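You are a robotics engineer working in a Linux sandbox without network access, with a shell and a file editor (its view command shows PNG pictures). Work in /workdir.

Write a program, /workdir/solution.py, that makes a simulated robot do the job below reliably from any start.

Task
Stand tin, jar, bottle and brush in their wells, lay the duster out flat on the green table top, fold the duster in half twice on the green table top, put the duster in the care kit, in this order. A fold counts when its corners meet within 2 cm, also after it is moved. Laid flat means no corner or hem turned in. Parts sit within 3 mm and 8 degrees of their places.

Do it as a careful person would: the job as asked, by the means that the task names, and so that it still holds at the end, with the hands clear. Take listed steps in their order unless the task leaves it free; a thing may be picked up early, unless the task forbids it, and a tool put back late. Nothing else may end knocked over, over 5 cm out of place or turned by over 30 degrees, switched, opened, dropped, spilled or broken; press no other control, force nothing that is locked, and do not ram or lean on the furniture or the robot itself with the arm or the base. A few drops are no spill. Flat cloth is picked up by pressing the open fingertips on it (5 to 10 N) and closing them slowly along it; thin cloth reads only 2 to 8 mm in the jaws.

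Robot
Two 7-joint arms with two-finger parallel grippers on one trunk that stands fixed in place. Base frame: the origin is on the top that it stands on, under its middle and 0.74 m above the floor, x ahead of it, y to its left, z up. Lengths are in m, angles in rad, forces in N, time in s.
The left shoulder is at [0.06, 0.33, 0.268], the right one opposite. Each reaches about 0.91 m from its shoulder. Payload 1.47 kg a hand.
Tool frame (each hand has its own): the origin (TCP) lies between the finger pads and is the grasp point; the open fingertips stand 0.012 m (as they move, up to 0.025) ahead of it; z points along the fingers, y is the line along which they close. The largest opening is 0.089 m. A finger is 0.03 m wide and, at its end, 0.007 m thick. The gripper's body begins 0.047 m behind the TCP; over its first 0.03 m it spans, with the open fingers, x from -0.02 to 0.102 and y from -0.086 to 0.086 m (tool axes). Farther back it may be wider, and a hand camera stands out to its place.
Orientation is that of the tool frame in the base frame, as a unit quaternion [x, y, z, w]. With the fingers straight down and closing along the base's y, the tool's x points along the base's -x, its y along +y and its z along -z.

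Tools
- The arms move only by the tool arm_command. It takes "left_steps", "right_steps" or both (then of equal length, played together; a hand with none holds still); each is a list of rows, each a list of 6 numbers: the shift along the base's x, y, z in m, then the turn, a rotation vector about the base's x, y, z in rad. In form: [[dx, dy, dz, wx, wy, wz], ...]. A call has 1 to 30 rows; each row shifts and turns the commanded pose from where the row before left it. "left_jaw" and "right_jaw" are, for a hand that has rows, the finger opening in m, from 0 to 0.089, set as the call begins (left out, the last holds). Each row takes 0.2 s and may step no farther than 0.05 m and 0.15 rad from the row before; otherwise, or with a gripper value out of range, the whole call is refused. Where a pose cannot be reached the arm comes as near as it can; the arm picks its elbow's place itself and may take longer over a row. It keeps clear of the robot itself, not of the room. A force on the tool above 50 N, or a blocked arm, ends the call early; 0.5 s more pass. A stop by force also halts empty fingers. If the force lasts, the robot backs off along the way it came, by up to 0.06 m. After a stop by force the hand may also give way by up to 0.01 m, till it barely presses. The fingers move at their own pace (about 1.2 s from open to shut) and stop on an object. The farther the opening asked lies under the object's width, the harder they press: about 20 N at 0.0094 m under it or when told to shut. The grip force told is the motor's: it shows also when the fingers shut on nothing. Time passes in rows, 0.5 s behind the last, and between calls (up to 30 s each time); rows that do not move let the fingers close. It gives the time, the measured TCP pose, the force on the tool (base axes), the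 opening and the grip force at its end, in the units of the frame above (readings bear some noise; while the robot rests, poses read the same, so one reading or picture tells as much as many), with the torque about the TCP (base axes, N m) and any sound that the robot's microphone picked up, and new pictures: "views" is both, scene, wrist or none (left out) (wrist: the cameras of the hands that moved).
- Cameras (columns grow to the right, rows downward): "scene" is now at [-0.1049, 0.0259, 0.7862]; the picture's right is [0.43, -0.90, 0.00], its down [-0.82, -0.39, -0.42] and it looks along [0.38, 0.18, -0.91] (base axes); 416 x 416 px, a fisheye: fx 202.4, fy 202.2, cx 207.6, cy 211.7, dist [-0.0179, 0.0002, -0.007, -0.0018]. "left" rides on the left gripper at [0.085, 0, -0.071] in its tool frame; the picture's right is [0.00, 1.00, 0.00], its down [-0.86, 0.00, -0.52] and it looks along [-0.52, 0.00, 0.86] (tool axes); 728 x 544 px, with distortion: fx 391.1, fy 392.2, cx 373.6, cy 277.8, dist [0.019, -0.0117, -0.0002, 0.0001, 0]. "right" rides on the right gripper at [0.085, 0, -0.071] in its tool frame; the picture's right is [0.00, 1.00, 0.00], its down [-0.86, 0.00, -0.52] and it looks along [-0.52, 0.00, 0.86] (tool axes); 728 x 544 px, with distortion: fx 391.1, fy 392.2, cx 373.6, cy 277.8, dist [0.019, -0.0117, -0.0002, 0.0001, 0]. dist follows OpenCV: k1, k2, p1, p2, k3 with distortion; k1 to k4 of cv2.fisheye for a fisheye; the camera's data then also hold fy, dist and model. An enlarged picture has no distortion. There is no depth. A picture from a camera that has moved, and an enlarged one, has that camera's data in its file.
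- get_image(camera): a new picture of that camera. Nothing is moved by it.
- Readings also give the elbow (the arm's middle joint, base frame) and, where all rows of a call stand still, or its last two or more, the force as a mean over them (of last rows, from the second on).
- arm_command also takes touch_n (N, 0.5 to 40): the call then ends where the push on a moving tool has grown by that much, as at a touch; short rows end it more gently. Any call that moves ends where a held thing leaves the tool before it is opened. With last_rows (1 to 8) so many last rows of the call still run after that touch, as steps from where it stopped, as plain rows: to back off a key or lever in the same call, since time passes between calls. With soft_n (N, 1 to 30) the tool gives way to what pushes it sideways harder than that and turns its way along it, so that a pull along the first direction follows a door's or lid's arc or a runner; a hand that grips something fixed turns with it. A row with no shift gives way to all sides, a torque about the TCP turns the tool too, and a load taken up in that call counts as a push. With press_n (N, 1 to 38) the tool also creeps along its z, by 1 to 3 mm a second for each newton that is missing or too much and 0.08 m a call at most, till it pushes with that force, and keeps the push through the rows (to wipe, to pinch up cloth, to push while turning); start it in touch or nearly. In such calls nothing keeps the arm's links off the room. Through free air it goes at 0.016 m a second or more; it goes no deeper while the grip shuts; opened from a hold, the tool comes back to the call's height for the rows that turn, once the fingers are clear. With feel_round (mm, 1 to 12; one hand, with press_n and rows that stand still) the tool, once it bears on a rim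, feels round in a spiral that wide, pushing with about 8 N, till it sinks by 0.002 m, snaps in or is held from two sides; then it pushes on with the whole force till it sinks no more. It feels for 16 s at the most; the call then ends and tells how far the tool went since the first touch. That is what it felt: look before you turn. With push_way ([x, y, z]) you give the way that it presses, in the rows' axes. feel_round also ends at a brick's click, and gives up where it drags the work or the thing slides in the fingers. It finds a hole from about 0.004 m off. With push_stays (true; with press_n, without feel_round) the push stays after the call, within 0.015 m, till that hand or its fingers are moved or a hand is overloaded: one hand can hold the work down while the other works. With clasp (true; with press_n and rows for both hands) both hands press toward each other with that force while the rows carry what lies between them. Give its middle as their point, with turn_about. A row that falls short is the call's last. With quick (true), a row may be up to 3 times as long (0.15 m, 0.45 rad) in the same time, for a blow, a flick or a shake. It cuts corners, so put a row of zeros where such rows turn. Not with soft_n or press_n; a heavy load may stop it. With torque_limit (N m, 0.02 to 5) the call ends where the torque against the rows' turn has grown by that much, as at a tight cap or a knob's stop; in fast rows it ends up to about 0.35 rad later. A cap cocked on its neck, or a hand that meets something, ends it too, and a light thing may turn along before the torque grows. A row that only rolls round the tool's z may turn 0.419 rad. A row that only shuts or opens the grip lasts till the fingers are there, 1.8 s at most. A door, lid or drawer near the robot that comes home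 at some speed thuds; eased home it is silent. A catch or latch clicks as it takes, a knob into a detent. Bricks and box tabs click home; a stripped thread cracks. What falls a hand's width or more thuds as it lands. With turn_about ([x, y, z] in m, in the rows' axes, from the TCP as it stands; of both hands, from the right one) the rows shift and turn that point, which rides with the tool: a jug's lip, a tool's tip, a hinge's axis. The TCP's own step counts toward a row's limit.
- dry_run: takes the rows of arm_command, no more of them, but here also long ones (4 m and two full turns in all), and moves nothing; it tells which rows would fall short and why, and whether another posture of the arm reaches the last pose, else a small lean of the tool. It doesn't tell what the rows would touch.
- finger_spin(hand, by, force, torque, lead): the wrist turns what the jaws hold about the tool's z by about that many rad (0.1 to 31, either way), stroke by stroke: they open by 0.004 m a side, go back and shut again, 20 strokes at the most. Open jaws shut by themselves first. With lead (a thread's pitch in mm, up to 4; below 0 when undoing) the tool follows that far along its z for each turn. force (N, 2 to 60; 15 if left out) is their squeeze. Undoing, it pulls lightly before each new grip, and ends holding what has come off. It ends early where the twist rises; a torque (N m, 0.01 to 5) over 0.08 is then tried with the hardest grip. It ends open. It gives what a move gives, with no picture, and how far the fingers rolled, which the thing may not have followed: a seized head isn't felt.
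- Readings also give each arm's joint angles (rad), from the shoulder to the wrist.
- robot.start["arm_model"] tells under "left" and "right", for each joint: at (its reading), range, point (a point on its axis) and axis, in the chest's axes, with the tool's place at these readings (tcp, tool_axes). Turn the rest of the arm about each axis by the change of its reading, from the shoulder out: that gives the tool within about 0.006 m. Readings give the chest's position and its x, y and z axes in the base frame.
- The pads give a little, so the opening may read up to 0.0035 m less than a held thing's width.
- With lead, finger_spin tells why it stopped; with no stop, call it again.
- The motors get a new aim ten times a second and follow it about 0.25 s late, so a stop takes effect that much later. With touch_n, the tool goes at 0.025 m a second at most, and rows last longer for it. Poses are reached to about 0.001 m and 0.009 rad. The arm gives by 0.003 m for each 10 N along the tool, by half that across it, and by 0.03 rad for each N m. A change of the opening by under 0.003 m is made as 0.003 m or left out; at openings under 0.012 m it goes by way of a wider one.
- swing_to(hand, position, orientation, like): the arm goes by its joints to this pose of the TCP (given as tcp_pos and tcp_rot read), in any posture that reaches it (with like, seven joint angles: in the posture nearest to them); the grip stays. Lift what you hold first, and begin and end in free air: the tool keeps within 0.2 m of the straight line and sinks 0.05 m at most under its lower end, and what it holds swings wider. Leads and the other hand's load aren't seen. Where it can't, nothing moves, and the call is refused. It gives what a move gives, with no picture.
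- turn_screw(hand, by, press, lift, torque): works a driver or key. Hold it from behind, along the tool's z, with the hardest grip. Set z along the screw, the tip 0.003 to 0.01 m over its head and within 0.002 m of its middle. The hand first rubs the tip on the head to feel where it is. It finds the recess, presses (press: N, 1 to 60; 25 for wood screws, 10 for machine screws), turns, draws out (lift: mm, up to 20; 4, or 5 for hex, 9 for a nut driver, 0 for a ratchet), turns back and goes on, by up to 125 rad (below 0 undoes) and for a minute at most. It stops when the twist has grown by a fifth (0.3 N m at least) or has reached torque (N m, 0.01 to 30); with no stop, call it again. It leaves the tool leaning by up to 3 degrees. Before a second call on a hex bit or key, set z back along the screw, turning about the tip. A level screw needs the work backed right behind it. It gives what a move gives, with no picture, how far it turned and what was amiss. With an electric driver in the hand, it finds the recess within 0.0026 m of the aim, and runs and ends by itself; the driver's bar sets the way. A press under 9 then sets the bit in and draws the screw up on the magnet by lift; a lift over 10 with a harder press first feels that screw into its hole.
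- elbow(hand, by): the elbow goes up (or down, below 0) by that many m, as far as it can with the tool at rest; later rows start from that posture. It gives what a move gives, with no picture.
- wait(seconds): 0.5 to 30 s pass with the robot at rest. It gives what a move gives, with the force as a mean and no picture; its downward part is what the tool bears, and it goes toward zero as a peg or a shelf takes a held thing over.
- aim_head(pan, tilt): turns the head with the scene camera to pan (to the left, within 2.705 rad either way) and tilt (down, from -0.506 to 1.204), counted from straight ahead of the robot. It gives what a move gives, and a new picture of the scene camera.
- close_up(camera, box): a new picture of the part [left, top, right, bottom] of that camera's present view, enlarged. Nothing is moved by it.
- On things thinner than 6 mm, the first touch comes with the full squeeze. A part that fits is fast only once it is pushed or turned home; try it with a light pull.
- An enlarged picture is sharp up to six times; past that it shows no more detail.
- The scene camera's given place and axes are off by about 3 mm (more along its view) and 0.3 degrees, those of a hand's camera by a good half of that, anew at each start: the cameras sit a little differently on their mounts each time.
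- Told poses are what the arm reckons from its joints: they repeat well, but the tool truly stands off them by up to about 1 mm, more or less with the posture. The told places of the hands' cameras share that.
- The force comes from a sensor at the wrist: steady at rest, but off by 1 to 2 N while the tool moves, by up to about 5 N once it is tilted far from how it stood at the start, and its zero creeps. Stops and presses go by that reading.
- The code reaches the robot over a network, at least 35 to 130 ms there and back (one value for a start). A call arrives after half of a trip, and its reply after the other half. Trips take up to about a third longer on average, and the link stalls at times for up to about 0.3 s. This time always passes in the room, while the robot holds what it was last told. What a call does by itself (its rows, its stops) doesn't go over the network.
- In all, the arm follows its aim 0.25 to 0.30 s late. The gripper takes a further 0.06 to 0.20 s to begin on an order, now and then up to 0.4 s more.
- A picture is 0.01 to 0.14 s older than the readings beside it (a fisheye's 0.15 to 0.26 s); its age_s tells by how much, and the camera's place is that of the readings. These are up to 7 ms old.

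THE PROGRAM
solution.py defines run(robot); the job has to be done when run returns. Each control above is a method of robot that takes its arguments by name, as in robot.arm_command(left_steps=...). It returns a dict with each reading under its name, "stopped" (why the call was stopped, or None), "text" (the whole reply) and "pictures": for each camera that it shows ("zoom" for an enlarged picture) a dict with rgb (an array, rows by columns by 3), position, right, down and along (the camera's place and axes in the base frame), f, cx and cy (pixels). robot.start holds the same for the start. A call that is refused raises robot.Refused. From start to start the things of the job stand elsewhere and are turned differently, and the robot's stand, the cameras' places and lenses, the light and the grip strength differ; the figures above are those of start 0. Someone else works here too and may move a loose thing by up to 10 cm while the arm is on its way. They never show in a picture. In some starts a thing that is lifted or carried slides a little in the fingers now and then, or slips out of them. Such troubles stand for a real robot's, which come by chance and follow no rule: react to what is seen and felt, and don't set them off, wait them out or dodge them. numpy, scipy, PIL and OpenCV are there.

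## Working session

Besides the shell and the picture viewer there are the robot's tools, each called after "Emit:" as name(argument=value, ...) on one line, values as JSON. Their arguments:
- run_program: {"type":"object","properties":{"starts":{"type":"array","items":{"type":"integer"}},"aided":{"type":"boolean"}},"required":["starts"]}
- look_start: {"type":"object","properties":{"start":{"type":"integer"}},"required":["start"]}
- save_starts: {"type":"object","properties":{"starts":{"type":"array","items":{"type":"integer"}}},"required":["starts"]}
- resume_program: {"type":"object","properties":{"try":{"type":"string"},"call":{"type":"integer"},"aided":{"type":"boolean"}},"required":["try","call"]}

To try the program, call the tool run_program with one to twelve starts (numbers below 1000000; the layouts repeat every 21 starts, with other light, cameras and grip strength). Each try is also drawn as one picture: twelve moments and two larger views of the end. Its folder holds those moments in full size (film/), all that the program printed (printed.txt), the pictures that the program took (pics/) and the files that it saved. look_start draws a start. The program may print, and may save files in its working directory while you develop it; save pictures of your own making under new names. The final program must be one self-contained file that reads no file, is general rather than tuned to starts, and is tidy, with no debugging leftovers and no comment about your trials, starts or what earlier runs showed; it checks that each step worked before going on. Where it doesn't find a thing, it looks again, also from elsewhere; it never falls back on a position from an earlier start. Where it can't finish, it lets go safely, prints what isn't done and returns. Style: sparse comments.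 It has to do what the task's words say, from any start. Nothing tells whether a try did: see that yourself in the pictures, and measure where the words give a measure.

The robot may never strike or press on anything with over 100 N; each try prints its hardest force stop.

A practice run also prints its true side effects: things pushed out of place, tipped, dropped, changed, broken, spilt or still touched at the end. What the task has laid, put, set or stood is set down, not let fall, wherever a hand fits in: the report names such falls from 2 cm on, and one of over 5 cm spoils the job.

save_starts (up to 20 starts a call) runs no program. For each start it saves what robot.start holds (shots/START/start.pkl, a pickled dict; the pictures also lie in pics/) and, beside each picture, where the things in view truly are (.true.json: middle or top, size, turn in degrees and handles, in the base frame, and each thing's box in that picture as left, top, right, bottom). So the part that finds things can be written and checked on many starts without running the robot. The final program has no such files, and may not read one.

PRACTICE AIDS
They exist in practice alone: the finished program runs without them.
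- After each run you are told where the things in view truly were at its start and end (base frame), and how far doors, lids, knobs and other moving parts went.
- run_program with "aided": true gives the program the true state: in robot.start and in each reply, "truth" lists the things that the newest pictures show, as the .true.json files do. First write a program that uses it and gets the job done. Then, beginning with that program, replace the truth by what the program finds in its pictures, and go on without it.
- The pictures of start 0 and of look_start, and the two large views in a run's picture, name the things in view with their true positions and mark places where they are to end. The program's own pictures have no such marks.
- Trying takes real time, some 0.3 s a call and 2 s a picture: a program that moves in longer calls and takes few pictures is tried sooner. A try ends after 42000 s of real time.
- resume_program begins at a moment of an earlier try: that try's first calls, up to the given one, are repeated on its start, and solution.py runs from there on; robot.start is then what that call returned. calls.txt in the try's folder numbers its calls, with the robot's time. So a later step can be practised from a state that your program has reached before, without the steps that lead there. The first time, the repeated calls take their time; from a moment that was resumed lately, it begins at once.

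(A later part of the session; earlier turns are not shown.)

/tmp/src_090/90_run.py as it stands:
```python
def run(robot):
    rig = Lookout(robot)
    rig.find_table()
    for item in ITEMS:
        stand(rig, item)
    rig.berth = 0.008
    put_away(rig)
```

```bash
cd /workdir && cat src/65_outline.py src/90_run.py
```

```text
# ---------------------------------------------------------------- the duster's outline

SIDE, CELL = 0.289, 0.0015


def bend_of(rim, steps):
    a, b = rim - np.roll(rim, steps, 0), np.roll(rim, -steps, 0) - rim
    return np.arctan2(cross2(a, b), (a * b).sum(1))


class Corner:
    """A convex bend of the outline. Its quality tells how much it looks like one of the cloth's own corners."""

    def __init__(self, rim, index):
        def legs(near, far):
            steps = np.arange(int(near / CELL), int(far / CELL))
            return [rim[(index + sign * steps) % len(rim)] for sign in (1, -1)]

        self.index, self.point = index, rim[index]
        near, far = ([unit(leg.mean(0) - self.point) for leg in legs(*span)] for span in ((0.008, 0.02), (0.03, 0.055)))
        self.angle, tip = (np.arccos(np.clip(a @ b, -1, 1)) for a, b in (far, near))
        self.inward = unit(perp(far[0] - far[1]))
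        bent = max(abs(cross2(a, b)) for a, b in zip(near, far))
        square = np.interp(np.degrees(self.angle), [25, 60, 80, 98, 125, 160], [0.55, 0.6, 1.0, 1.0, 0.35, 0.1])
        self.quality = square * np.interp(tip - self.angle, [0.15, 0.7], [1.0, 0.7]) * np.interp(bent, [0.15, 0.5], [1.0, 0.8])


class Outline:
    def __init__(self, grid, mask, view=None):
        self.grid, self.mask, self.points, self.view = grid, mask, grid[mask], view
        self.area, self.centre = mask.sum() * CELL ** 2, grid[mask].mean(0)
        self.share, self.depth = self.area / SIDE ** 2, ndimage.distance_transform_edt(mask) * CELL
        rim = max(cv2.findContours(mask.astype(np.uint8), cv2.RETR_EXTERNAL, cv2.CHAIN_APPROX_NONE)[0], key=len)[:, 0]
        rim = ndimage.gaussian_filter1d(grid[rim[:, 1], rim[:, 0]], 0.8, axis=0, mode="wrap")
        rim = rim if cross2(rim, np.roll(rim, -1, 0)).sum() > 0 else rim[::-1]
        run = np.r_[0, np.linalg.norm(np.diff(rim, axis=0), axis=1).cumsum()]
        self.rim = rim = np.stack([np.interp(np.arange(0, run[-1], CELL), run, v) for v in rim.T], -1)
        bend = (bend_of(rim, 6) + bend_of(rim, 20)) / 2
        peaks = np.flatnonzero((bend == ndimage.maximum_filter1d(bend, 41, mode="wrap")) & (bend > 0.4))
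        self.corners = [Corner(rim, index) for index in peaks]

    def inside(self, points):
        """How deep in the outline the points lie."""
        where = (np.asarray(points) - self.grid[0, 0]) / CELL
        return ndimage.map_coordinates(self.depth, np.moveaxis(np.atleast_2d(where), -1, 0), order=1)

    def chord(self, a, b):
        """The ends of the outline's chord on the line through two points."""
        points = a + np.arange(-0.2, 0.5, 0.001)[:, None] * unit(b - a)
        inside = self.inside(points) > CELL / 2
        return points[inside][[0, -1]] if inside.any() else np.array([a, a])

    def quad(self):
        """The four points of the rim that reach farthest toward the corners of its box, counterclockwise."""
        yaw = np.radians(cv2.minAreaRect(self.rim.astype(np.float32))[2])
        return np.array([self.rim[(self.rim @ heading(yaw + (k + 0.5) * np.pi / 2)).argmax()] for k in range(4)])

    def size(self):
        """The sides of its box, the shorter first."""
        return np.sort(cv2.minAreaRect(self.rim.astype(np.float32))[1])

    def frame(self):
        """The points where the hems, drawn on straight, would meet."""
        quad, found = self.quad(), []
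        for k, point in enumerate(quad):
            normals, offsets = [], []
            for step in (1, -1):
                along, way = unit(quad[(k + step) % 4] - point), self.rim - point
                hem = self.rim[(np.abs(way @ along - 0.075) < 0.045) & (np.abs(way @ perp(along)) < 0.03)]
                normals.append(np.linalg.svd(hem - hem.mean(0), full_matrices=False)[2][1] if len(hem) > 20 else perp(along))
                offsets.append(normals[-1] @ (hem.mean(0) if len(hem) > 20 else point))
            found.append(np.linalg.lstsq(normals, offsets, rcond=None)[0])
        return np.array(found)

    def shortfalls(self):
        """How far the rim stays behind each of those points."""
        frame = self.frame()
        outs = unit(frame - self.centre)
        return (frame * outs).sum(1) - (self.rim @ outs.T).max(0)

    def gaps(self):
        """The middle of a square of the cloth's size round it, the ways that its sides face and the bare area along each."""
        middle, _, degrees = cv2.minAreaRect(self.rim.astype(np.float32))
        yaws, points = wrap(np.radians(degrees) + np.arange(4) * np.pi / 2), plan_grid([SIDE / 2 - 0.024, 0], [0.022, SIDE / 2 - 0.002], CELL)
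        bare = [(self.inside(placed(points, np.r_[middle, yaw]).reshape(-1, 2)) < CELL / 2).sum() * CELL ** 2 for yaw in yaws]
        return np.array(middle), yaws, np.array(bare)

    def widths(self):
        """From hem to hem, at several places along each pair of hems."""
        a, b, c, d = self.frame()
        return np.array([[norm(np.diff(self.chord(p + t * (q - p), s + t * (r - s)), axis=0)) for t in np.linspace(0.1, 0.9, 8)]
                         for p, q, r, s in ((a, b, c, d), (b, c, d, a))])


def largest(mask):
    labels = ndimage.label(mask)[0]
    return labels == 1 + np.bincount(labels.ravel(), minlength=2)[1:].argmax()


def cloth_in(view, points, kit):
    """How far the points show cloth, with the pale sheen on its folds, and how far they are in sight."""
    (orange, seen), warm = view.sample("orange", points), view.sample("warm", points)[0]
    beside, between = ndimage.binary_dilation(orange > 0.5, iterations=3), ndimage.binary_closing(orange > 0.5, iterations=4)
    return np.where(np.where(box(KIT_HALF)(local(points, kit)), between, beside), warm, orange), seen


def outline_in(views, grid, kit):
    """The cloth's outline from these views, or None, and the points of it that border on what is not in sight."""
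    hits, seen = np.zeros((2,) + grid.shape[:2], np.float32)
    for view in views:
        more, shown = cloth_in(view, at(grid, 0.003 + TRAY_FLOOR * box(KIT_HALF)(local(grid, kit))), kit)
        hits, seen = np.where((shown > 0.99) & (seen <= 0.99), more, hits), np.maximum(seen, shown)
    mask = ndimage.binary_fill_holes(largest(ndimage.binary_opening(hits > 0.5)))
    if mask.sum() * CELL ** 2 < 0.002:
        return None, []
    return Outline(grid, mask, views[-1]), grid[ndimage.binary_dilation(mask, iterations=3) & ~mask & (seen < 0.99)]


def view_from_above(rig, spot, height):
    """A picture with the spot in the gap between the fingers."""
    for hand, yaw in itertools.product(HANDS, (0.0, -0.4, 0.4, -0.8)):
        R = down(yaw, 0.42)
        p = at(spot, height) - R @ LENS
        if rig.park(other(hand)) and rig.travel(hand, p, R, 0.089):
            return rig.look(hand)
    return rig.outlook("left", *PARKED["left"])


def overlook(rig, height=0.46):
    """The duster's whole outline as it lies now."""
    x0, x1, y0, y1 = rig.table + [0, 0.08, 0, 0]
    y0 = min(y0, rig.kit[1] - 0.2)
    grid = plan_grid([(x0 + x1) / 2, (y0 + y1) / 2], [(x1 - x0) / 2, (y1 - y0) / 2], CELL)
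    spot = rig.cloth.mean(0) if len(rig.cloth) else np.array([0.35, 0.15])
    views, outline = [], None
    for elsewhere in ([0.35, 0.15], [0.35, -0.15], [0.25, 0.25], [0.45, 0.0]):
        views.append(view_from_above(rig, np.clip(spot, [0.3, -0.32], [0.5, 0.25]), height))
        rig.extend_table(views[-1])
        rig.find_edge(views[-1])
        rig.fit_kit(views[-1])
        outline, cut = outline_in(views, grid, rig.kit)
        if outline and len(cut) < 20:
            break
        spot, height = (np.array(elsewhere), 0.46) if outline is None else ((cut.mean(0) + outline.centre) / 2, height)
    if outline is None or len(cut) > 150:
        raise Retry("the duster is not in sight")
    rig.cloth = outline.points[::40]
    return outline


def measure(rig, height):
    """The outline as seen from straight above its middle."""
    before, outline = rig.cloth.mean(0) if len(rig.cloth) else np.zeros(2), overlook(rig, height)
    return outline if norm(outline.centre - before) < 0.025 else overlook(rig, height)


def corner_spread(rig, outline, near):
    """How far apart the layers end at this corner of the folded duster, as far as a close-up shows them:
    the tips that stand out against the ground, and that of the top layer."""
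    corner = min(outline.quad(), key=lambda point: norm(point - near))
    out, height = unit(corner - outline.centre), 0.006 + TRAY_FLOOR * box(KIT_HALF)(local(corner, rig.kit))
    view, grid = rig.close_up(outline.view, at(corner - 0.018 * out, height)), plan_grid(corner - 0.018 * out, 0.03, 0.0002)
    uv = view.project(at(grid, height))
    cloth = ndimage.binary_fill_holes(largest(ndimage.gaussian_filter(view.pixels(view.colour("duster"), uv), 1.5) > 0.5))
    slope = ndimage.gaussian_gradient_magnitude(np.log(view.pixels(view.grey, uv, 1.0)), 2.0)
    slope -= ndimage.grey_opening(slope, 13)
    if cloth.mean() < 0.1:
        raise Retry("the duster's corner is not in sight")
    hems = largest(~cloth | (slope > max(0.003, 4 * np.median(slope[cloth]))))
    layers = ndimage.label(ndimage.distance_transform_edt(~hems) > 12)[0]
    top = grid[layers == layers.flat[(grid @ out + (layers == 0)).argmin()]]
    rim = max(cv2.findContours(cloth.astype(np.uint8), cv2.RETR_EXTERNAL, cv2.CHAIN_APPROX_NONE)[0], key=len)[:, 0, ::-1]
    seen = ndimage.binary_erosion(view.pixels(view.clear, uv) > 0.99, iterations=12)
    bend = bend_of(rim, 10) * seen[tuple(rim.T)]
    sharp = rim[(bend > 0.85) & (bend == ndimage.maximum_filter1d(bend, 15, mode="wrap"))]
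    ends = np.vstack([grid[tuple(sharp.T)], top[(top @ out).argmax()] + 0.005 * out])
    return cdist(ends, ends).max()


def check_unmoved(rig, hand, outline):
    """From a waiting hand's camera, see that no bare table shows inside the outline."""
    covered = outline.points[outline.depth[outline.mask] > 0.007]
    if (rig.look(hand).sample("table", at(covered, 0.0))[0] > 0.5).sum() * CELL ** 2 > 0.0003:
        raise Retry("the duster has moved")


def check_wells(rig):
    """See that every item still stands in its well, and stand again any that does not."""
    doubtful, spot = ITEMS, placed(INSERT / 2, rig.kit)
    for turn in (0.0, 1.2, -1.2):
        if doubtful:
            view = rig.outlook("right", at(spot, 0.19), down(rig.arms["right"].bearing(spot) + turn))
            doubtful = [item for item in doubtful if not seated(rig, item, view)]
    for item in doubtful:
        stand(rig, item)


def run(robot):
    rig = Lookout(robot)
    steps = {"finding the table": rig.find_table}
    steps |= {f"the {item.name} in its well": functools.partial(stand, rig, item) for item in ITEMS}
    steps |= {"checking the wells": functools.partial(check_wells, rig),
              "the duster laid flat, folded twice and put in the kit": functools.partial(put_away, rig),
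              "the last check of the wells": functools.partial(check_wells, rig)}
    try:
        for name in list(steps):
            steps[name]()
            del steps[name]
    except (GiveUp, Retry) as trouble:
        print(f"Stopped: {trouble}. Not done: {'; '.join(steps)}.")
    for clear in [functools.partial(release, rig)] + [functools.partial(rig.park, hand) for hand in HANDS]:
        with contextlib.suppress(Retry):
            clear()
```

```bash
cd /workdir && cat src/80_flatten.py
```

```text
# ---------------------------------------------------------------- laying the duster flat

SIGN = {"left": 1, "right": -1}
SPAN, HANG = 0.214, 0.25


def lane(rig, least=0.12):
    """The middle of the free strip of table beside the kit."""
    edge = placed(KIT_HALF * np.array([[1, 1], [1, -1], [-1, 1], [-1, -1]]), rig.kit)[:, 1].max()
    return max(edge + SIDE / 2 + 0.025, least)


class Grip:
    """A pinch in the midst of the cloth; the ridge that it raises runs along out."""

    force, low, clear, jaw = 9, 0.016, 0.36, 0.06

    def __init__(self, point, yaw):
        self.point, self.yaw, self.out = point, yaw, heading(yaw)

    def approach(self, rig, hand):
        return [level(rig, hand, at(self.point, z), self.yaw, opening)
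                for z, opening in ((0.06, self.jaw), (self.low, self.jaw), (0.035, 0.0))]


class Hold(Grip):
    """A pinch across a corner. Its ridge keeps the tip from drooping, so that it does not land tucked under."""

    force, low, clear, jaw = 8, 0.008, 0.2, 0.046

    def __init__(self, corner, flip):
        depth = np.interp(np.degrees(corner.angle), [50, 90, 140], [0.048, 0.041, 0.03])
        super().__init__(corner.point + depth * corner.inward, angle_of(-corner.inward) + flip * np.pi)
        self.out = -corner.inward


def holds_at(corner):
    return [Hold(corner, flip) for flip in (0, 1)]


class Lay:
    """The way of two hands that hang the cloth from a corner each and draw it onto the table, the same face up.
    Toward the robot it is drawn in over the table's far edge, which turns out what is tucked under."""

    def __init__(self, rig, corners, margin):
        across = corners["left"].point - corners["right"].point
        self.rig, self.width = rig, norm(across)
        self.centre, self.turn = corners["right"].point + across / 2, wrap(np.pi / 2 - angle_of(across))
        self.way = np.sign(sum(corner.inward for corner in corners.values()) @ perp(across))
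        self.hang, self.end = (HANG, rig.table[1] - margin) if self.way > 0 else (rig.table[1] - 0.06, rig.table[1] - 0.265)

    def out(self, hand):
        return unit([self.way, SIGN[hand]])

    def pose(self, hand, hold, share, centre, z, span):
        change = self.turn + wrap(angle_of(self.out(hand)) - angle_of(hold.out) - self.turn)
        point = centre + SIGN[hand] * span / 2 * heading(np.pi / 2 - (1 - share) * self.turn)
        return (leaning if z > 0.05 else level)(self.rig, hand, at(point, z), hold.yaw + share * change)

    def lift(self, hand, hold):
        hang, span = np.array([self.hang, lane(self.rig)]), np.clip(self.width - 0.095, 0.1, 0.2)
        return [self.pose(hand, hold, share, self.centre + (hang - self.centre) * share ** 2, z, span)
                for share, z in ((0.1, 0.17), (0.55, 0.27), (1, 0.3))]

    def draw(self, hand, hold, span, wipe):
        edge = self.rig.table[1]
        path = ((edge + 0.015, 0.29), (edge + 0.015, 0.14), (edge - 0.1, 0.045)) if wipe else ((self.hang, 0.26),)
        return [self.pose(hand, hold, 1, np.array([x, lane(self.rig)]), z, span)
                for x, z in path + ((self.end + 0.012 * self.way, 0.03), (self.end, 0.008))]

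    def errand(self, hand, hold):
        poses = hold.approach(self.rig, hand) + self.lift(hand, hold) + self.draw(hand, hold, SPAN, self.way < 0)
        aside = at(0.024 * self.out(hand) + [0.02 * self.way, 0], 0.0)
        poses += [(poses[-1][0] + aside + z * UP, poses[-1][1]) for z in (0.0, 0.08)]
        return Errand(self.rig, hand, poses, hold.jaw, True)


def lays(rig, pair, margin):
    """The ways to lay the cloth from this pair of corners, the best first."""
    choices = [dict(zip(HANDS, pair[::order])) for order in (1, -1)]
    for lay, corners in sorted(((Lay(rig, corners, margin), corners) for corners in choices), key=lambda c: abs(c[0].turn) + 0.6 * c[0].way):
        if abs(lay.turn) < 2.3:
            options = [[(hold, lay.errand(hand, hold)) for hold in holds_at(corners[hand])] for hand in HANDS]
            for (left, first), (right, second) in itertools.product(*options):
                yield lay, dict(zip(HANDS, (left, right))), [first, second]


def spread(rig, pair, margin):
    """Hang the cloth from two corners and draw it onto the table. False if the hands cannot get at them."""
    for lay, holds, errands in lays(rig, pair, margin):
        if get_ready(rig, errands):
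            break
    else:
        return False
    print('lay', lay.way, lay.way, round(lay.turn, 2), f'{np.degrees(lay.turn):.0f}')
    take_up(rig, errands, Hold.force)
    convey(rig, *stops_of(errands)[3:7])
    span = tighten(rig, norm(holds["left"].point - holds["right"].point) - 0.025, SPAN)
    wipe = lay.way < 0 and all(holding(rig, hand) for hand in HANDS) and any(firm(rig, hand) for hand in HANDS)
    print('span', round(span, 3), wipe, [(rig.opening(h), rig.state[h + '_finger_force']) for h in HANDS])
    convey(rig, *(dict(zip(HANDS, poses)) for poses in zip(*(lay.draw(hand, holds[hand], span, wipe) for hand in HANDS))))
    unpinch(rig, {hand: lay.out(hand) for hand in HANDS}, Hold.jaw + 0.002, 6, np.array([-0.02, 0.0]) if lay.way < 0 else np.zeros(2))
    return True


def draw_out(rig, holds, ways):
    """Hang the cloth from one of these holds and draw it onto the table. False if no hand can get at any."""
    far, near = rig.table[1] - 0.1, rig.table[1] - 0.33
    for way, hand, hold in itertools.product(ways, HANDS[::-1], holds):
        start, end = (near - 0.03, far) if way > 0 else (far, near)
        yaw = hold.yaw + wrap(angle_of([way, 0]) - angle_of(hold.out))
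        poses = hold.approach(rig, hand) + [leaning(rig, hand, at(hold.point, hold.clear), hold.yaw)]
        poses += [leaning(rig, hand, np.array([start, lane(rig), z]), yaw) for z in (0.42, 0.35)]
        poses += [level(rig, hand, np.array([end + t * way, lane(rig), z]), yaw)
                  for t, z in ((0.012, 0.03), (0, 0.008), (0.03, 0.008), (0.03, 0.09))]
        errands = [Errand(rig, hand, poses, hold.jaw)]
        if get_ready(rig, errands):
            take_up(rig, errands, hold.force)
            convey(rig, *stops_of(errands)[3:-2])
            unpinch(rig, {hand: np.array([way, 0.0])}, hold.jaw, 6)
            rig.cloth = np.array([[(far + near) / 2, lane(rig)]])
            return True
    return False


def fetch(rig, outline):
    """Take the cloth wherever the fingers fit, and draw it onto the free part of the table."""
    points = outline.points[outline.depth[outline.mask] > 0.015]
    points = points[points[:, 0] < rig.table[1] - 0.05]
    picks = points[rig.chance.permutation(len(points))[:24]]
    return any(draw_out(rig, [Grip(point, rig.kit[2] + k * np.pi / 2) for k in range(4)], (1, -1)) for point in picks)


def promise(outline, a, b, held):
    """Roughly the log odds that two corners of the outline are neighbouring corners of the cloth:
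    one stands far out, they face each other and little of the rim lies between them."""
    span, between = b.point - a.point, abs(wrap(2 * np.pi * (b.index - a.index) / len(outline.rim)))
    again = all(was_held(corner, held) for corner in (a, b)) and outline.share < 0.9
    return (25 * max(norm(corner.point - outline.centre) for corner in (a, b)) + 0.4 * np.log(a.quality * b.quality) - again
            + 2 * min(a.inward @ unit(span), -b.inward @ unit(span)) - 1.7 * between - 80 * max(norm(span) - SIDE - 0.002, 0))


def was_held(corner, held):
    return any(norm(corner.point - point) < 0.07 for point in held)


def best_pairs(rig, outline, held):
    pairs = [(a, b) for a, b in itertools.combinations(outline.corners, 2) if 0.22 < norm(a.point - b.point) < SIDE + 0.04]
    return sorted(pairs, key=lambda pair: rig.chance.normal(0, 0.12) - promise(outline, *pair, held))[:5]


def home(rig):
    return np.array([rig.edge - 0.165, lane(rig) + 0.01, 0.0])


def square_up(rig, start, goal):
    """Slide the cloth from one (x, y, yaw) to another, turning it clear of the kit."""
    if abs(start[2]) < 0.1 and norm(start[:2] - goal[:2]) < 0.012:
        return True
    turning = [[max(rig.edge - 0.205, 0.378), lane(rig) + 0.04, start[2] * share] for share in (1, 0.5, 0)] * bool(abs(start[2]) > 0.4)
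    stops = [start, *turning, goal]
    if not (slide(rig, *stops) or turning and all(slide(rig, *leg) for leg in (stops[:3], stops[2:]))):
        return False
    rig.cloth = goal[None, :2]
    return True


def wipe_hem(rig, middle, yaw):
    """Slide a hem out over the table's far edge and back, which turns out what is tucked under it."""
    start = home(rig) - [0.03, 0, 0]
    return square_up(rig, np.r_[middle, yaw], home(rig)) and slide(rig, start, start + [0.12, 0, 0], start - [0.01, 0, 0])


def bend_back(rig, outline):
    """A corner that stands up springs back when pressed: pinch it and bend it over the other way."""
    shortfalls = outline.shortfalls()
    corner = outline.frame()[shortfalls.argmax()]
    out = unit(corner - outline.centre)
    hinge = corner - max(shortfalls.max(), 0.0205) * out
    way = ((0, 0.06, 0.044), (0, 0.007, 0.044), (-0.004, 0.02, 0), (-0.03, 0.05, 0), (-0.06, 0.052, 0), (-0.09, 0.035, 0),
           (-0.06, 0.052, 0), (-0.03, 0.05, 0), (0.002, 0.018, 0))
    for hand, yaw in itertools.product(HANDS, angle_of(out) + np.array([1, -1]) * np.pi / 2):
        R = down(yaw, pitch_for(rig, hand, at(hinge, 0.0), yaw))
        errands = [Errand(rig, hand, [tip_pose(at(hinge + t * out, z), R, opening) for t, z, opening in way], 0.044)]
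        if get_ready(rig, errands):
            descend(rig, stops_of(errands)[2])
            for jaw in (0.005, 0.0):
                rig.set_jaws({hand: jaw})
            if holding(rig, hand):
                convey(rig, *stops_of(errands)[3:], step=0.02)
            rig.set_jaws({hand: 0.04})
            rig.shift(hand, 0.06 * UP, step=0.02)
            return True
    return False


def suspect_hem(outline, wiped):
    """The way that a hem faces under which cloth may be tucked, or None. A corner is wiped with the hem that ends there on the right."""
    def fresh(yaw, spread):
        return (np.abs(wrap(yaw - wiped)) > spread).all()

    _, yaws, gaps = outline.gaps()
    hems = [(gap, yaw) for gap, yaw in zip(gaps, yaws) if fresh(yaw, 0.7) and gap > max(0.0008, 0.5 * gaps.max())]
    hems = hems if outline.widths().min() < 0.277 else []
    corners = [(shortfall, angle_of(point - outline.centre)) for shortfall, point in zip(outline.shortfalls(), outline.frame())]
    corners = [(shortfall, way) for shortfall, way in corners if shortfall > 0.0065 and fresh(way, 1.2)]
    if corners and not (hems and max(hems)[0] > 0.002):
        return yaws[np.abs(wrap(yaws - max(corners)[1] - np.pi / 4)).argmin()]
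    return max(hems)[1] if hems else None


def tidy(rig, outline, patience):
    """Turn out the hems and corners of a cloth that lies nearly flat; gives its outline and whether it is flat now."""
    wiped, bends = np.zeros(0), 0
    while outline.share > 0.86 and np.abs(outline.size() - SIDE + 0.006).max() < 0.032:
        yaw = suspect_hem(outline, wiped)
        if yaw is not None:
            if not wipe_hem(rig, outline.gaps()[0], yaw):
                break
            wiped = np.r_[wiped - yaw, 0.0]
        elif outline.shortfalls().max() > 0.0135:
            if bends > 1 or not bend_back(rig, outline):
                break
            bends += 1
        else:
            return outline, outline.share > 0.955 and outline.widths().min() > 0.275 - 0.002 * patience
        outline = measure(rig, 0.46)
    return outline, False


def present(rig, outline, pair, margin, x, yaw):
    """Slide the cloth till these corners are at x, with the rest toward yaw. Gives them as they should lie then, or None if it is of no use."""
    points = np.array([corner.point for corner in pair])
    away = perp(unit(points[0] - points[1]))
    deep = outline.points[outline.depth[outline.mask] > min(0.06, outline.depth.max() - 0.005)]
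    start = np.r_[deep[cdist(deep, [outline.centre]).argmin()], wrap(angle_of(away * (away @ (pair[0].inward + pair[1].inward))) - yaw)]
    goal, pair = at([x, home(rig)[1]] - local(points.mean(0), start), 0.0), copy.deepcopy(pair)
    for corner in pair:
        corner.point, corner.inward = placed(local(corner.point, start), goal), heading(angle_of(corner.inward) - start[2])
    if outline.depth.max() < 0.04 or abs(start[2]) < 0.3 and norm(start[:2] - goal[:2]) < 0.03:
        return None
    if not any(rehearse(rig, errands) for *_, errands in lays(rig, pair, margin)):
        return None
    if not square_up(rig, start, goal):
        raise Retry("no hand can slide the duster")
    return pair


def spread_best(rig, outline, held):
    """Spread the cloth from the best pair of corners that the hands can get at, where it lies or after a slide."""
    margin, near, far = 0.12 if outline.share < 0.6 else 0.085, (rig.edge - 0.3, 0.0), (rig.edge - 0.07, np.pi)
    stations = (near, None, far) if outline.share > 0.75 else (None, far, near)
    for pair, station in itertools.product(best_pairs(rig, outline, held), stations):
        if station is None and spread(rig, pair, margin):
            return True
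        expected = station and present(rig, outline, pair, margin, *station)
        if expected:
            outline = overlook(rig)
            a, b = (min(outline.corners, key=lambda corner: norm(corner.point - wanted.point)) for wanted in expected)
            if not any(spread(rig, pair, margin) for pair in [(a, b)] * (a is not b) + best_pairs(rig, outline, [])):
                raise Retry("the hands cannot get at the duster's corners")
            return True
    return False


def lay_anew(rig, outline, held, one_handed):
    """Hang the cloth from its best corners and lay it down; gives the points where it was let go."""
    if box(KIT_HALF)(local(outline.points, rig.kit)).mean() > 0.3 and fetch(rig, outline):
        return []
    if not one_handed and spread_best(rig, outline, held):
        return [tips(rig, hand)[:2] for hand in HANDS]
    corners = sorted(outline.corners, key=lambda corner: corner.quality ** 2 * norm(corner.point - outline.centre)
                     * rig.chance.uniform(0.8, 1.0) * (0.2 if was_held(corner, held) else 1.0), reverse=True)
    if not any(draw_out(rig, holds_at(corner), (1, -1) if corner.inward[0] < 0 else (-1, 1)) for corner in corners):
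        fetch(rig, outline)
    return [min((tips(rig, hand) for hand in HANDS), key=lambda tip: tip[2])[:2]]


def flatten(rig, anew=False):
    """Gives the outline of the duster, laid flat; with anew it is laid afresh, however it lies."""
    best, stalls, held, near_misses = 0.0, 0, [], 0
    for _ in range(50):
        try:
            outline = overlook(rig)
            if not anew and outline.share > 0.86:
                outline, flat = tidy(rig, outline, min(near_misses, 4))
                if flat:
                    return outline
                near_misses, held = near_misses + (outline.share > 0.96), []
            best, stalls = (outline.share, 0) if outline.share > best + 0.05 else (best, stalls + 1)
            anew, held = False, lay_anew(rig, outline, held, outline.share < 0.27 or stalls > (3 if outline.share < 0.6 else 6))
            best *= len(held) == 2
        except Retry as trouble:
            print(trouble)
            release(rig)
    raise GiveUp("the duster is not laid flat")
```

```bash
cd /workdir && cat src/70_hands.py && cat dev/stats_body.py dev/watch.py dev/build.py dev/sub.py && cat /tmp/fr.py
```

```text
# ---------------------------------------------------------------- handling cloth

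def tip_pose(point, R, opening=0.0):
    """The tool pose with the fingertips over a point and their lowest corner at its height."""
    return point + 0.015 * abs(R[2, 0]) * UP - tip_length(opening) * R[:, 2], R


class Errand:
    """One hand's poses for a move on the cloth: over it, just above it, and on with shut fingers.
    The entry is the way that the open fingers take from just above it."""

    def __init__(self, rig, hand, poses, jaw, paired=False, entry=None):
        aside = [0, -0.12 * (paired and hand == "right"), 0]
        self.rig, self.hand, self.jaw = rig, hand, jaw
        self.poses = [(at(poses[0][0] + aside, 0.17), poses[0][1])] + poses
        self.entry = self.poses[:2] + (entry or poses[1:2])

    def suits(self, q):
        """Whether the arm can play the errand from this posture."""
        rig, hand = self.rig, self.hand
        postures = rig.trace(hand, q, line(*self.entry), self.jaw, NOBODY) and rig.trace(hand, q, line(*self.poses), 0.01, NOBODY)
        if not postures or hand == "right":
            return bool(postures)
        # Near the upright, or with the forearm folded onto the shoulder, the left arm swings its elbow out to the wall.
        _, shoulder, twist, elbow = np.array(postures).T[:4]
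        shoulder = np.abs(shoulder) + 5 * rig.leeway
        bend = np.minimum(2.84 + 0.4 * np.clip(shoulder - 0.3, 0, 0.3) + 5 * rig.leeway, 2.755 + 0.7 * np.maximum(1.45 - twist, 0))
        return bool((shoulder > 0.25).all() and (elbow < bend).all())

    def postures(self):
        found = self.rig.postures(self.hand, *self.poses[0], self.jaw, NOBODY)
        return list(itertools.islice(filter(self.suits, found), 3))


def stops_of(errands):
    return [dict(zip((errand.hand for errand in errands), poses)) for poses in zip(*(errand.poses for errand in errands))]


def agree(rig, errands, postures):
    stops, jaw = stops_of(errands), max(errand.jaw for errand in errands)
    return all(rig.trace_both(together(*part), postures, opening, strict=True)
               for part, opening in ((stops[:3], jaw), (stops, 0.01)))


def rehearse(rig, errands):
    """Postures from which the hands can play their errands together, or None."""
    if not all(errand.postures for errand in errands):
        return None
    if len(errands) == 1:
        rig.park(other(errands[0].hand))
    choices = itertools.product(*([(errand.hand, q) for q in errand.postures] for errand in errands))
    return next((choice for choice in map(dict, choices) if agree(rig, errands, choice)), None)


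def get_ready(rig, errands):
    """Bring the empty hands over the cloth, in postures that suit their errands."""
    postures = rehearse(rig, errands)
    if postures is None:
        return False
    if len(errands) == 2:
        rig.park("right")
    for errand, leeway in zip(errands, (0.0, 0.004)):
        def suits(q):
            return errand.suits(q) and rig.eased(leeway, agree, rig, errands, postures | {errand.hand: q})

        if not rig.travel(errand.hand, *errand.poses[0], errand.jaw, suits):
            return False
        postures[errand.hand] = rig.joints(errand.hand)
    play(rig, stops_of(errands)[1], jaws={errand.hand: errand.jaw for errand in errands})
    return True


def make_room(rig, paths):
    """Whether the arms can follow these paths, if need be with an elbow raised or lowered."""
    if rig.trace_both(paths, give=0.01):
        return True
    for change, hand in itertools.product((0.12, -0.12, 0.25, -0.25), paths):
        arm, q = rig.arms[hand], rig.joints(hand)
        moved = arm.converge(q, *arm.fk(q)[:2], arm.swivel(q) + change, 20) if abs(arm.swivel(q)) > 0.25 else None
        if moved is not None and rig.room(hand, moved, rig.opening(hand)) > -0.005 and rig.trace_both(paths, {hand: moved}, give=0.005):
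            rig.set_elbow(hand, moved)
            break
    return rig.trace_both(paths, give=0.01) is not None


def play(rig, *stops, step=0.04, jaws=None, **options):
    paths = together({hand: rig.aims[hand] for hand in stops[0]}, *stops, step=step)
    if not make_room(rig, paths):
        raise Retry("the arms cannot make that move")
    reply = rig.glide(paths, jaws, **options)
    if not reply["stopped"] and any(norm(rig.pose(hand)[0] - path[-1][0]) > 0.02 for hand, path in paths.items()):
        raise Retry("an arm fell short")
    return reply


def convey(rig, *stops, step=0.03):
    """Play these stops; where one hand loses the cloth, the other takes it on."""
    for _ in range(3):
        if not play(rig, *stops, step=step)["stopped"]:
            return
        if not any(holding(rig, hand) for hand in stops[0]):
            break
        nearest = np.argmin([sum(norm(p - rig.aims[hand][0]) for hand, (p, _) in stop.items()) for stop in stops])
        stops = stops[min(nearest + 1, len(stops) - 1):]
    raise Retry("the duster slipped from the fingers")


def press(rig, hands, force, **options):
    """Lower the fingers from just above the cloth till they press on it."""
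    for _ in range(8):
        before = [rig.pose(hand)[0][2] for hand in hands]
        rig.call("arm_command", **{hand + "_steps": [STILL] * 5 for hand in hands}, press_n=force, push_way=[0, 0, -1], **options)
        if all(z - rig.pose(hand)[0][2] < 0.001 for hand, z in zip(hands, before)):
            return


def descend(rig, stop):
    paths = together({hand: rig.aims[hand] for hand in stop}, stop, step=0.01)
    rig.glide(paths, touch_n=6)
    if max(tips(rig, hand)[2] for hand in stop) > 0.024:
        raise Retry("the fingers do not get down to the duster")


def weak_gaps(rig, hands):
    """For the hands that squeeze weakly, the opening to shut from once more."""
    return {hand: max(0.005, rig.opening(hand) + 0.0035) for hand in hands if rig.state[hand + "_finger_force"] < 12}


def squeeze(rig, gaps, rows=1, **options):
    """Shut by way of these openings: only a last close from a narrow gap brings the full squeeze."""
    for _ in range(3):
        if gaps:
            rig.set_jaws(gaps, rows, **options)
            rig.set_jaws({hand: 0.0 for hand in gaps}, max(rows - 1, 1), **options)
            gaps = weak_gaps(rig, gaps)


def pinch(rig, hands, force):
    """Gather cloth between the pressing fingers."""
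    press(rig, hands, force)
    squeeze(rig, {hand: 0.005 for hand in hands}, 5, press_n=force, push_way=[0, 0, -1])


def take_up(rig, errands, force, tries=3):
    """Go down and pinch; fingers that come up empty try again from a wider gap."""
    for attempt in range(tries):
        stop, jaws = stops_of(errands)[2], {errand.hand: min(errand.jaw + 0.012 * attempt, 0.089) for errand in errands}
        if attempt:
            rig.glide({hand: [(p + 0.008 * UP, R)] for hand, (p, R) in stop.items()})
            rig.set_jaws(jaws)
        descend(rig, stop)
        pinch(rig, list(stop), force + 1.5 * attempt)
        jammed = [hand for hand in stop if rig.opening(hand) > 0.006]
        if jammed:
            rig.glide({hand: [(rig.aims[hand][0] + z * UP, rig.aims[hand][1]) for z in (0.006, 0.012, 0.012, 0.004)] for hand in jammed})
            weak = [hand for hand in jammed if holding(rig, hand) and rig.state[hand + "_finger_force"] < 12]
            if weak:
                pinch(rig, weak, 3)
        errands = [errand for errand in errands if not holding(rig, errand.hand)]
        if not errands:
            return
    raise Retry("the duster is not between the fingers")


def unpinch(rig, ways, width, force, pull=None):
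    """Undo a pinch: press, and part the fingers while each hand follows its way by half of that. A pull takes up slack."""
    press(rig, list(ways), force)
    for jaw in np.linspace(0, width, 1 + round(width / 0.012))[1:]:
        rows = {hand + "_steps": [STILL, [*(jaw - rig.opening(hand)) / 2 * way, 0, 0, 0, 0], STILL] for hand, way in ways.items()}
        rig.call("arm_command", **rows, **{hand + "_jaw": float(jaw) for hand in ways}, press_n=force, push_way=[0, 0, -1])
    if pull is not None:
        rows = {hand + "_steps": [[*(pull + 0.008 * way) / 5, 0, 0, 0, 0]] * 5 for hand, way in ways.items()}
        rig.call("arm_command", **rows, press_n=4, push_way=[0, 0, -1])
    rig.glide({hand: line(rig.aims[hand], (rig.aims[hand][0] + 0.085 * UP, rig.aims[hand][1]), least=6) for hand in ways})


def slide(rig, *stops, force=5):
    """Press open fingers on the cloth and push it over the table by way of these (x, y, yaw). False if no hand can."""
    for hand, quarter in itertools.product(HANDS, (0, 2, 1, 3)):
        places = np.array(stops) + [0, 0, quarter * np.pi / 2]
        pitch = np.mean([pitch_for(rig, hand, at(place, 0.0), place[2]) for place in places])
        heights = [(places[0], 0.06)] + [(place, 0.016) for place in places] + [(places[-1], 0.07)]
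        poses = [tip_pose(at(place, z), down(place[2], pitch), 0.08) for place, z in heights]
        if get_ready(rig, [Errand(rig, hand, poses, 0.08)]):
            descend(rig, {hand: poses[1]})
            press(rig, [hand], force)
            for p, R in poses[2:-1]:
                path = line(rig.aims[hand], (at(p, rig.aims[hand][0][2]), R), step=0.012, turn=0.07, least=3)
                rig.glide({hand: path}, press_n=force, push_way=[0, 0, -1])
            rig.shift(hand, 0.06 * UP, step=0.015)
            return True
    return False


def tilt_for(rig, hand, point):
    """How far the fingers should lean away from the shoulder, for the arm to reach this point and leave the other room."""
    tilt = np.interp(rig.arms[hand].reach(point) + 0.3 * max(point[2] - 0.12, 0), [0.17, 0.36, 0.58, 0.85], [-0.65, 0, 0, 0.6])
    return max(tilt, np.interp(point[1] - point[0], [-0.26, -0.19], [0, 0.24])) if hand == "right" and point[1] > 0 else tilt


def pitch_for(rig, hand, point, yaw):
    """As much of that lean as keeps both fingertips at one height."""
    along = np.cos(yaw - rig.arms[hand].bearing(point))
    return np.clip(tilt_for(rig, hand, point) * along / (0.85 * along ** 2 + 0.15), -0.55, 0.55)


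def level(rig, hand, point, yaw, opening=0.0):
    return tip_pose(point, down(yaw, pitch_for(rig, hand, point, yaw)), opening)


def leaning(rig, hand, point, yaw):
    axis = -perp(heading(rig.arms[hand].bearing(point)))
    return tip_pose(point, turned(at(tilt_for(rig, hand, point) * axis, 0.0)) @ down(yaw))


def tips(rig, hand):
    p, R = rig.aims[hand]
    return p + tip_length(0.0) * R[:, 2]


def tighten(rig, safe, most):
    """Draw the hands apart to a span that the cloth surely has, then on till it pulls; gives the span."""
    way = unit(at(tips(rig, "left") - tips(rig, "right"), 0.0))

    def span():
        return norm(tips(rig, "left") - tips(rig, "right"))

    def pull_at(goal):
        stop = {hand: (rig.aims[hand][0] + sign * (goal - span()) / 2 * way, rig.aims[hand][1]) for hand, sign in zip(HANDS, (1, -1))}
        play(rig, stop)
        return (rig.force("right") - rig.force("left")) @ way / 2

    if safe < most - 0.01:
        slack = pull_at(safe - 0.01)
        for goal in np.arange(safe, most, 0.007):
            if pull_at(goal) > slack + 0.9:
                return goal - 0.008
    return most


def holding(rig, hand):
    return 0.0004 < rig.opening(hand) < 0.02


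def firm(rig, hand):
    """Whether the fingers squeeze a whole ridge."""
    return 0.0012 < rig.opening(hand) < 0.006 and rig.state[hand + "_finger_force"] > 12


def release(rig):
    """Lower what the fingers may hold, open them and lift them clear."""
    def go(hand, by):
        path = line(rig.aims[hand], (rig.aims[hand][0] + by, rig.aims[hand][1]), step=0.02)
        while path and not rig.trace(hand, rig.joints(hand), path, 0.01):
            path.pop()
        with contextlib.suppress(Retry):
            if path:
                rig.glide({hand: path})

    shut = [hand for hand in HANDS if rig.opening(hand) < 0.025]
    for hand in (hand for hand in shut if holding(rig, hand)):
        go(hand, np.minimum([rig.table[1] - 0.1, 1, 1] - tips(rig, hand), 0) * (tips(rig, hand)[2] > 0.06))
    for hand in shut:
        height, slant = tips(rig, hand)[2], abs(rig.aims[hand][1][2, 1])
        if height > 0.06 and holding(rig, hand) or slant > 0.1 and height < 0.03:
            go(hand, (0.04 - height) * UP)
    if shut:
        rig.set_jaws({hand: 0.04 for hand in shut})
    for hand in HANDS:
        if tips(rig, hand)[2] < 0.09:
            go(hand, (0.1 - tips(rig, hand)[2]) * UP)
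        with contextlib.suppress(Retry):
            rig.get_clear(hand)


import traceback
LIMIT=5000
_run=run
def run(robot):
    robot=Spy(robot); t0=time.time(); G=globals(); R={}
    def truth(g,label):
        try: rep(g,label)
        except Exception: print(label); note(label)
    def extra(g,o,label):
        if label=='strip': return
        try:
            cam=[c for c in g.state['pictures']][0]; v=g.look(cam); u=v.project(corners(robot).mean(0))
            g.call('close_up',camera=cam,box=[int(u[0]-60),int(u[1]-45),int(u[0]+60),int(u[1]+45)])
        except Exception as e: print('extra',e)
    f0=is_folded
    def folded(o,size,*a):
        g=R['g']; label='strip' if size[1]>0.2 else 'tray' if box(TRAY_HALF,TRAY)(local(o.centre,g.kit)) else 'packet'; ok=f0(o,size,*a)
        print('CHECK',label,'n=',robot.n,'excess',((o.size()-size)*1000).round(),'fill',round(o.area/np.prod(size),2),ok,round(time.time()-t0))
        LOG[-1].update(stage=label,size=size); truth(g,label+'+-'[not ok]); extra(g,o,label); return ok and not (label=='tray' and time.time()-t0<LIMIT-1900)
    G['is_folded']=folded
    l0=flatten
    def flat(rig,*a,**k):
        R['g']=rig; robot.tag='cloth'; print('flatten n=',robot.n,round(time.time()-t0))
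        if time.time()-t0>LIMIT-600: raise GiveUp('time')
        o=l0(rig,*a,**k); LOG[-1]['stage']='flat'; save(); print('FLAT n=',robot.n,round(time.time()-t0)); return o
    G['flatten']=flat
    a0=lay_anew
    def anew(rig,*a):
        if time.time()-t0>LIMIT: raise GiveUp('time')
        return a0(rig,*a)
    G['lay_anew']=anew
    def tell(name):
        f=G[name]
        def told(*a,**k):
            print(name,'n=',robot.n); note(name[:4]); return f(*a,**k)
        G[name]=told
    for name in ('wipe_hem','bend_back','square_up','fold','pack','fetch','check_wells','mend'): tell(name)
    s0=seated
    def sat(rig,item,view):
        ok=s0(rig,item,view); print('seated',item.name,ok); return ok
    G['seated']=sat
    try: _run(robot); print('END',round(time.time()-t0))
    except Exception: print('CRASH',traceback.format_exc()[-900:].replace('\n',' '))
# wraps the cloth steps to log what they saw and chose
import pickle, os
harness.quiet(globals())
LOG=[]
def sides_of(quad): return np.linalg.norm(np.roll(quad,-1,0)-quad,axis=1)
def _truth(rig):
    try: return rig.robot.thing('duster')
    except Exception: return None
def _wrap():
    G=globals(); o0=G['overlook']
    def overlook(rig,*a,**k):
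        o=o0(rig,*a,**k); t=_truth(rig); cam=[c for c in rig.state['pictures']][0]
        LOG.append(dict(kit=rig.kit,table=rig.table,mask=np.packbits(o.mask),grid=(o.grid[0,0],o.mask.shape),pic=f'rec/{rig.robot.n:03d}_{cam}.png',n=rig.robot.n,rim=o.rim,area=o.area,corners=[(c.point,c.inward,c.quality) for c in o.corners],truth=t,marks=[],note=''))
        print(f'look n={rig.robot.n} area {o.area/SIDE**2:.3f} sides',(sides_of(o.quad())*1000).round().astype(int),t and t['lies_open'],((o.shortfalls()*1000).round(),(o.widths().min(1)*1000).round(),(o.widths().max(1)*1000).round()) if o.area>0.9*SIDE**2 else ''); save(); return o
    G['overlook']=overlook
    p0=G['pinch']
    def pinch(rig,slides,force,*a,**k):
        if LOG: LOG[-1]['marks']+=[(h,tips(rig,h)[:2]) for h in slides]
        r=p0(rig,slides,force,*a,**k); print('pinched n=',rig.robot.n,[rig.opening(h) for h in slides]); note(' '.join(f'{h[0]}{rig.opening(h)*1000:.1f}'+'w'*(rig.state[h+'_finger_force']<12) for h in slides)); return r
    G['pinch']=pinch
    d0=G['spread']
    def spread(rig,*a):
        ok=d0(rig,*a)
        if not ok: note('x')
        return ok
    G['spread']=spread
    t0=G['tighten']
    def tighten(rig,*a):
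        s=t0(rig,*a); note(f's{s*1000:.0f}'); return s
    G['tighten']=tighten
_p=print
def print(*a):
    _p(*a)
    if a[0]=='lay': note(('F' if a[1]>0 else 'N')+('=' if a[1]==a[2] else 'f')+a[4])
    elif a[0]=='span': note('W'*bool(a[2])+'!'*(min(v[0] for v in a[3])<0.0004))
    elif isinstance(a[0],Retry): note('['+str(a[0])[4:16]+']')
def note(s):
    if LOG: LOG[-1]['note']+=' '+s; save()
def save(): pickle.dump(LOG,open('log.pkl','wb'))
_wrap()
def start(robot):
    robot=harness.Spy(robot); g=Lookout(robot); return robot,g
def resumed(robot):
    """A rig for a resumed try, with the items in their wells."""
    import json
    robot,g=start(robot); robot.tag='cloth'; i=int(os.getcwd().split('start')[-1])%21
    f=pickle.load(open(f'/workdir/shots/{i}/start.pkl','rb')); st=g.state; g.state=f; g.find_table(); g.state=st
    T=json.load(open(f'/workdir/shots/{i}/pics/000_scene.true.json')); T=T if isinstance(T,list) else T.get('things',T)
    k=[t for t in T if t['name']=='care kit' and 'centre' in t][0]; g.kit=np.r_[k['centre'][:2],np.radians(k['yaw'])]
    for it in ITEMS: g.filled.add(it.name); g.note(it,upright(placed(it.well,g.kit),g.kit[2],WELL_FLOOR))
    return robot,g
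def snap(g,*cams):
    keep=g.state.get('pictures')
    for c in cams: g.call('get_image',camera=c)
    g.state['pictures']=keep
def zoom(g,pt,half=45):
    v=g.look('scene'); u=v.project(np.array(pt)); g.call('close_up',camera='scene',box=[int(u[0]-half),int(u[1]-half),int(u[0]+half),int(u[1]+half)])
def corners(robot): return np.array(robot.thing('duster')['own_corners'])
def true_pair(o,robot,which):
    C=corners(robot)[:,:2]; k=np.argsort(C[:,0]); k=k[:2] if which=='near' else k[2:] if which=='far' else which
    return [min(o.corners,key=lambda c:norm(c.point-C[i])) for i in k]
def meet(robot):
    C=corners(robot); d=cdist(C,C)*1000
    pairs=min(([d[0,1],d[2,3]],[d[0,3],d[1,2]]),key=max)
    return f'pairs {np.round(pairs).astype(int).tolist()} all {d.max():.0f} top {robot.thing("duster")["top_z"]}'
def check(g,label,h=0.36):
    o=measure(g,h); r=cv2.minAreaRect(o.rim.astype(np.float32))[1]; m=meet(g.robot)
    print(label,'n=',g.robot.n,m,'box',np.round(np.array(r)*1000)); note(m[6:].split(' top')[0].replace(' ','')); return o
def stage(g,label,hands):
    snap(g,'scene'); p=np.mean([tips(g,h) for h in hands],0)
    print(label,np.round(p*1000).astype(int).tolist(),str(np.round((corners(g.robot)-at(p,0))*1000).astype(int).tolist()).replace(' ',''),(sides_of(corners(g.robot))*1000).round(),[round(float(g.aims[h][1][2,0]),2) for h in hands])
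def stepwise():
    def hang_and_lay(rig,errands,outline,way,force,reach):
        if not errands or not get_ready(rig,errands): return False
        stage(rig,'over',HANDS); take_up(rig,errands,force,tries=2); stage(rig,'pinch',HANDS); S=stops_of(errands)
        play(rig,*S[3:-5],step=0.02); stage(rig,'hang',HANDS)
        play(rig,*S[-5:-1],step=0.02)
        rig.cloth=np.mean([tips(rig,h)[:2] for h in HANDS],0)[None]-0.055*way; tip_over(rig,way,reach); return True
    globals()['hang_and_lay']=hang_and_lay
def rel(g,label,pic=False,half=40):
    p=np.mean([tips(g,h) for h in HANDS],0)
    if pic: zoom(g,p*[1,1,0.5]+[-0.02,0,0],half)
    else: snap(g,'scene')
    print(label,np.round(p*1000).astype(int).tolist(),str(np.round((corners(g.robot)-at(p,0))*1000).astype(int).tolist()).replace(' ',''))
def both(g,d,step=0.02,**k):
    play(g,{h:(g.aims[h][0]+d,g.aims[h][1]) for h in HANDS},step=step,**k)
def wzoom(g,hand,pt,half=0.03):
    v=g.look(hand); u=v.project(np.array(pt)); h=half*v.focal[0]/norm(pt-v.eye)
    g.call('close_up',camera=hand,box=[int(max(0,u[0]-h)),int(max(0,u[1]-h)),int(min(727,u[0]+h)),int(min(543,u[1]+h))])
def cs(g,label):
    snap(g,'scene'); C=corners(g.robot); print(label,str(np.round(C*1000).astype(int).tolist()).replace(' ',''),(sides_of(C)*1000).round())
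def pair_stops(g,way,path):
    """rigid pair from where it is: (centre xy, z, roll)"""
    mid=np.mean([tips(g,h) for h in HANDS],0); base=g.__dict__.setdefault('base',None) or {h:(g.aims[h][0]-mid,g.aims[h][1]) for h in HANDS}; g.base=base
    S=[]
    for xy,z,roll in path:
        T=turned(at(roll*perp(way),0.0)); S.append({h:(at(np.array(xy),z)+T@base[h][0],T@base[h][1]) for h in HANDS})
    return S
def withdraw(g,jaw=0.02):
    g.glide({h:[(g.aims[h][0]-d*g.aims[h][1][:,2]+z*UP,g.aims[h][1]) for d,z in ((0,0),(0,0),(0.01,0),(0.02,0),(0.035,0),(0.06,0.01),(0.08,0.03))] for h in HANDS},{h:jaw for h in HANDS})
def wipe_in(g,y,roll=0.55,top=0.17):
    X=g.table[1]; way=np.array([-1.,0]); g.base=None
    S=pair_stops(g,way,[((X+0.015,y),top,roll),((X+0.01,y),0.06,roll),((X-0.05,y),0.03,roll),((X-0.17,y),0.016,roll),((X-0.19,y),0.012,roll)])
    play(g,*S[:2],step=0.02); rel(g,'beyond'); play(g,*S[2:],step=0.02); rel(g,'landed'); withdraw(g); g.cloth=np.array([[X-0.13,y]])
def mm(v): return str(np.round(np.array(v)*1000).astype(int).tolist()).replace(' ','')
def rep(g,label,way=None):
    C=corners(g.robot); D3=cdist(C,C)*1000; D2=cdist(C[:,:2],C[:,:2])*1000
    if D2.max()>150:
        pr=min(([(0,1),(2,3)],[(0,3),(1,2)]),key=lambda p:max(D2[a] for a in p)); s=' '.join(f'{a}{b}:{D2[a,b]:.0f}/{D3[a,b]:.0f}{mm(C[a]-C[b])}' for a,b in pr)
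    else: s=f'{D2.max():.0f}/{D3.max():.0f} {mm(C-C.mean(0)*[1,1,0])}'
    print(label,s,'top',g.robot.thing('duster')['top_z']); note(label+' '+s.split(' [')[0][:30]); return C
def seen(g,label,h=0.33):
    o=measure(g,h); rep(g,label+mm(o.size())); return o
"""build.py [body.py]: writes a self-contained solution.py; with a body, wrapped in the logging of dev/."""
import sys,re; sys.path.insert(0,'/workdir/dev')
import harness
s=harness.source()
if len(sys.argv)>1:
    h=open('/workdir/dev/harness.py').read(); w=open('/workdir/dev/watch.py').read()
    spy=h[h.index('class Spy'):h.index('def rec(')]+h[h.index('def quiet'):]
    spy=re.sub(r"        if 'arm_model' not in s.start:\n.*\n","",spy)
    w=w[:w.index('def start(')].replace('harness.','')+w[w.index('def corners('):w.index('def true_pair')]+w[w.index('def mm('):]
    s+='\n\nimport os, pickle, time\nnp.set_printoptions(precision=4, suppress=True, linewidth=170)\n'+spy+w+open(sys.argv[1]).read()
open('/workdir/solution.py','w').write(s); compile(s,'solution.py','exec')
def sub(f,a,b):
    f=f if f.startswith('/') else '/workdir/'+f
    s=open(f).read(); assert s.count(a)==1,(f,a,s.count(a)); open(f,'w').write(s.replace(a,b))
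def between(f,a,b,new):
    f='/workdir/'+f; s=open(f).read(); i=s.index(a); k=s.index(b,i) if b else len(s); open(f,'w').write(s[:i]+new+s[k:])
exec(open('/workdir/dev/smoke.py').read().split("if __name__")[0])
mm=lambda v:str((np.array(v)*1000).round().astype(int).tolist()).replace(' ','')
def frame(self):
        quad, found = self.quad(), []
        for k, point in enumerate(quad):
            normals, offsets = [], []
            for step in (1, -1):
                along, way = unit(quad[(k + step) % 4] - point), self.rim - point
                hem = self.rim[(np.abs(way @ along - 0.075) < 0.045) & (np.abs(way @ perp(along)) < 0.04)]
                fit = cv2.fitLine(1000 * hem, cv2.DIST_L1, 0, 0.01, 0.001).reshape(2, 2) if len(hem) > 20 else (along, 1000 * point)
                normals.append(perp(fit[0])); offsets.append(normals[-1] @ fit[1] / 1000)
            found.append(np.linalg.lstsq(normals, offsets, rcond=None)[0])
        return np.array(found)
for i,e in logs('140*'):
    if e.get('stage') or i==5 and 439<=e['n']<=489:
        o=outline_of(e); print(i,e.get('stage'),mm(np.linalg.norm(frame(o)-o.frame(),axis=1)),end='; ')
```

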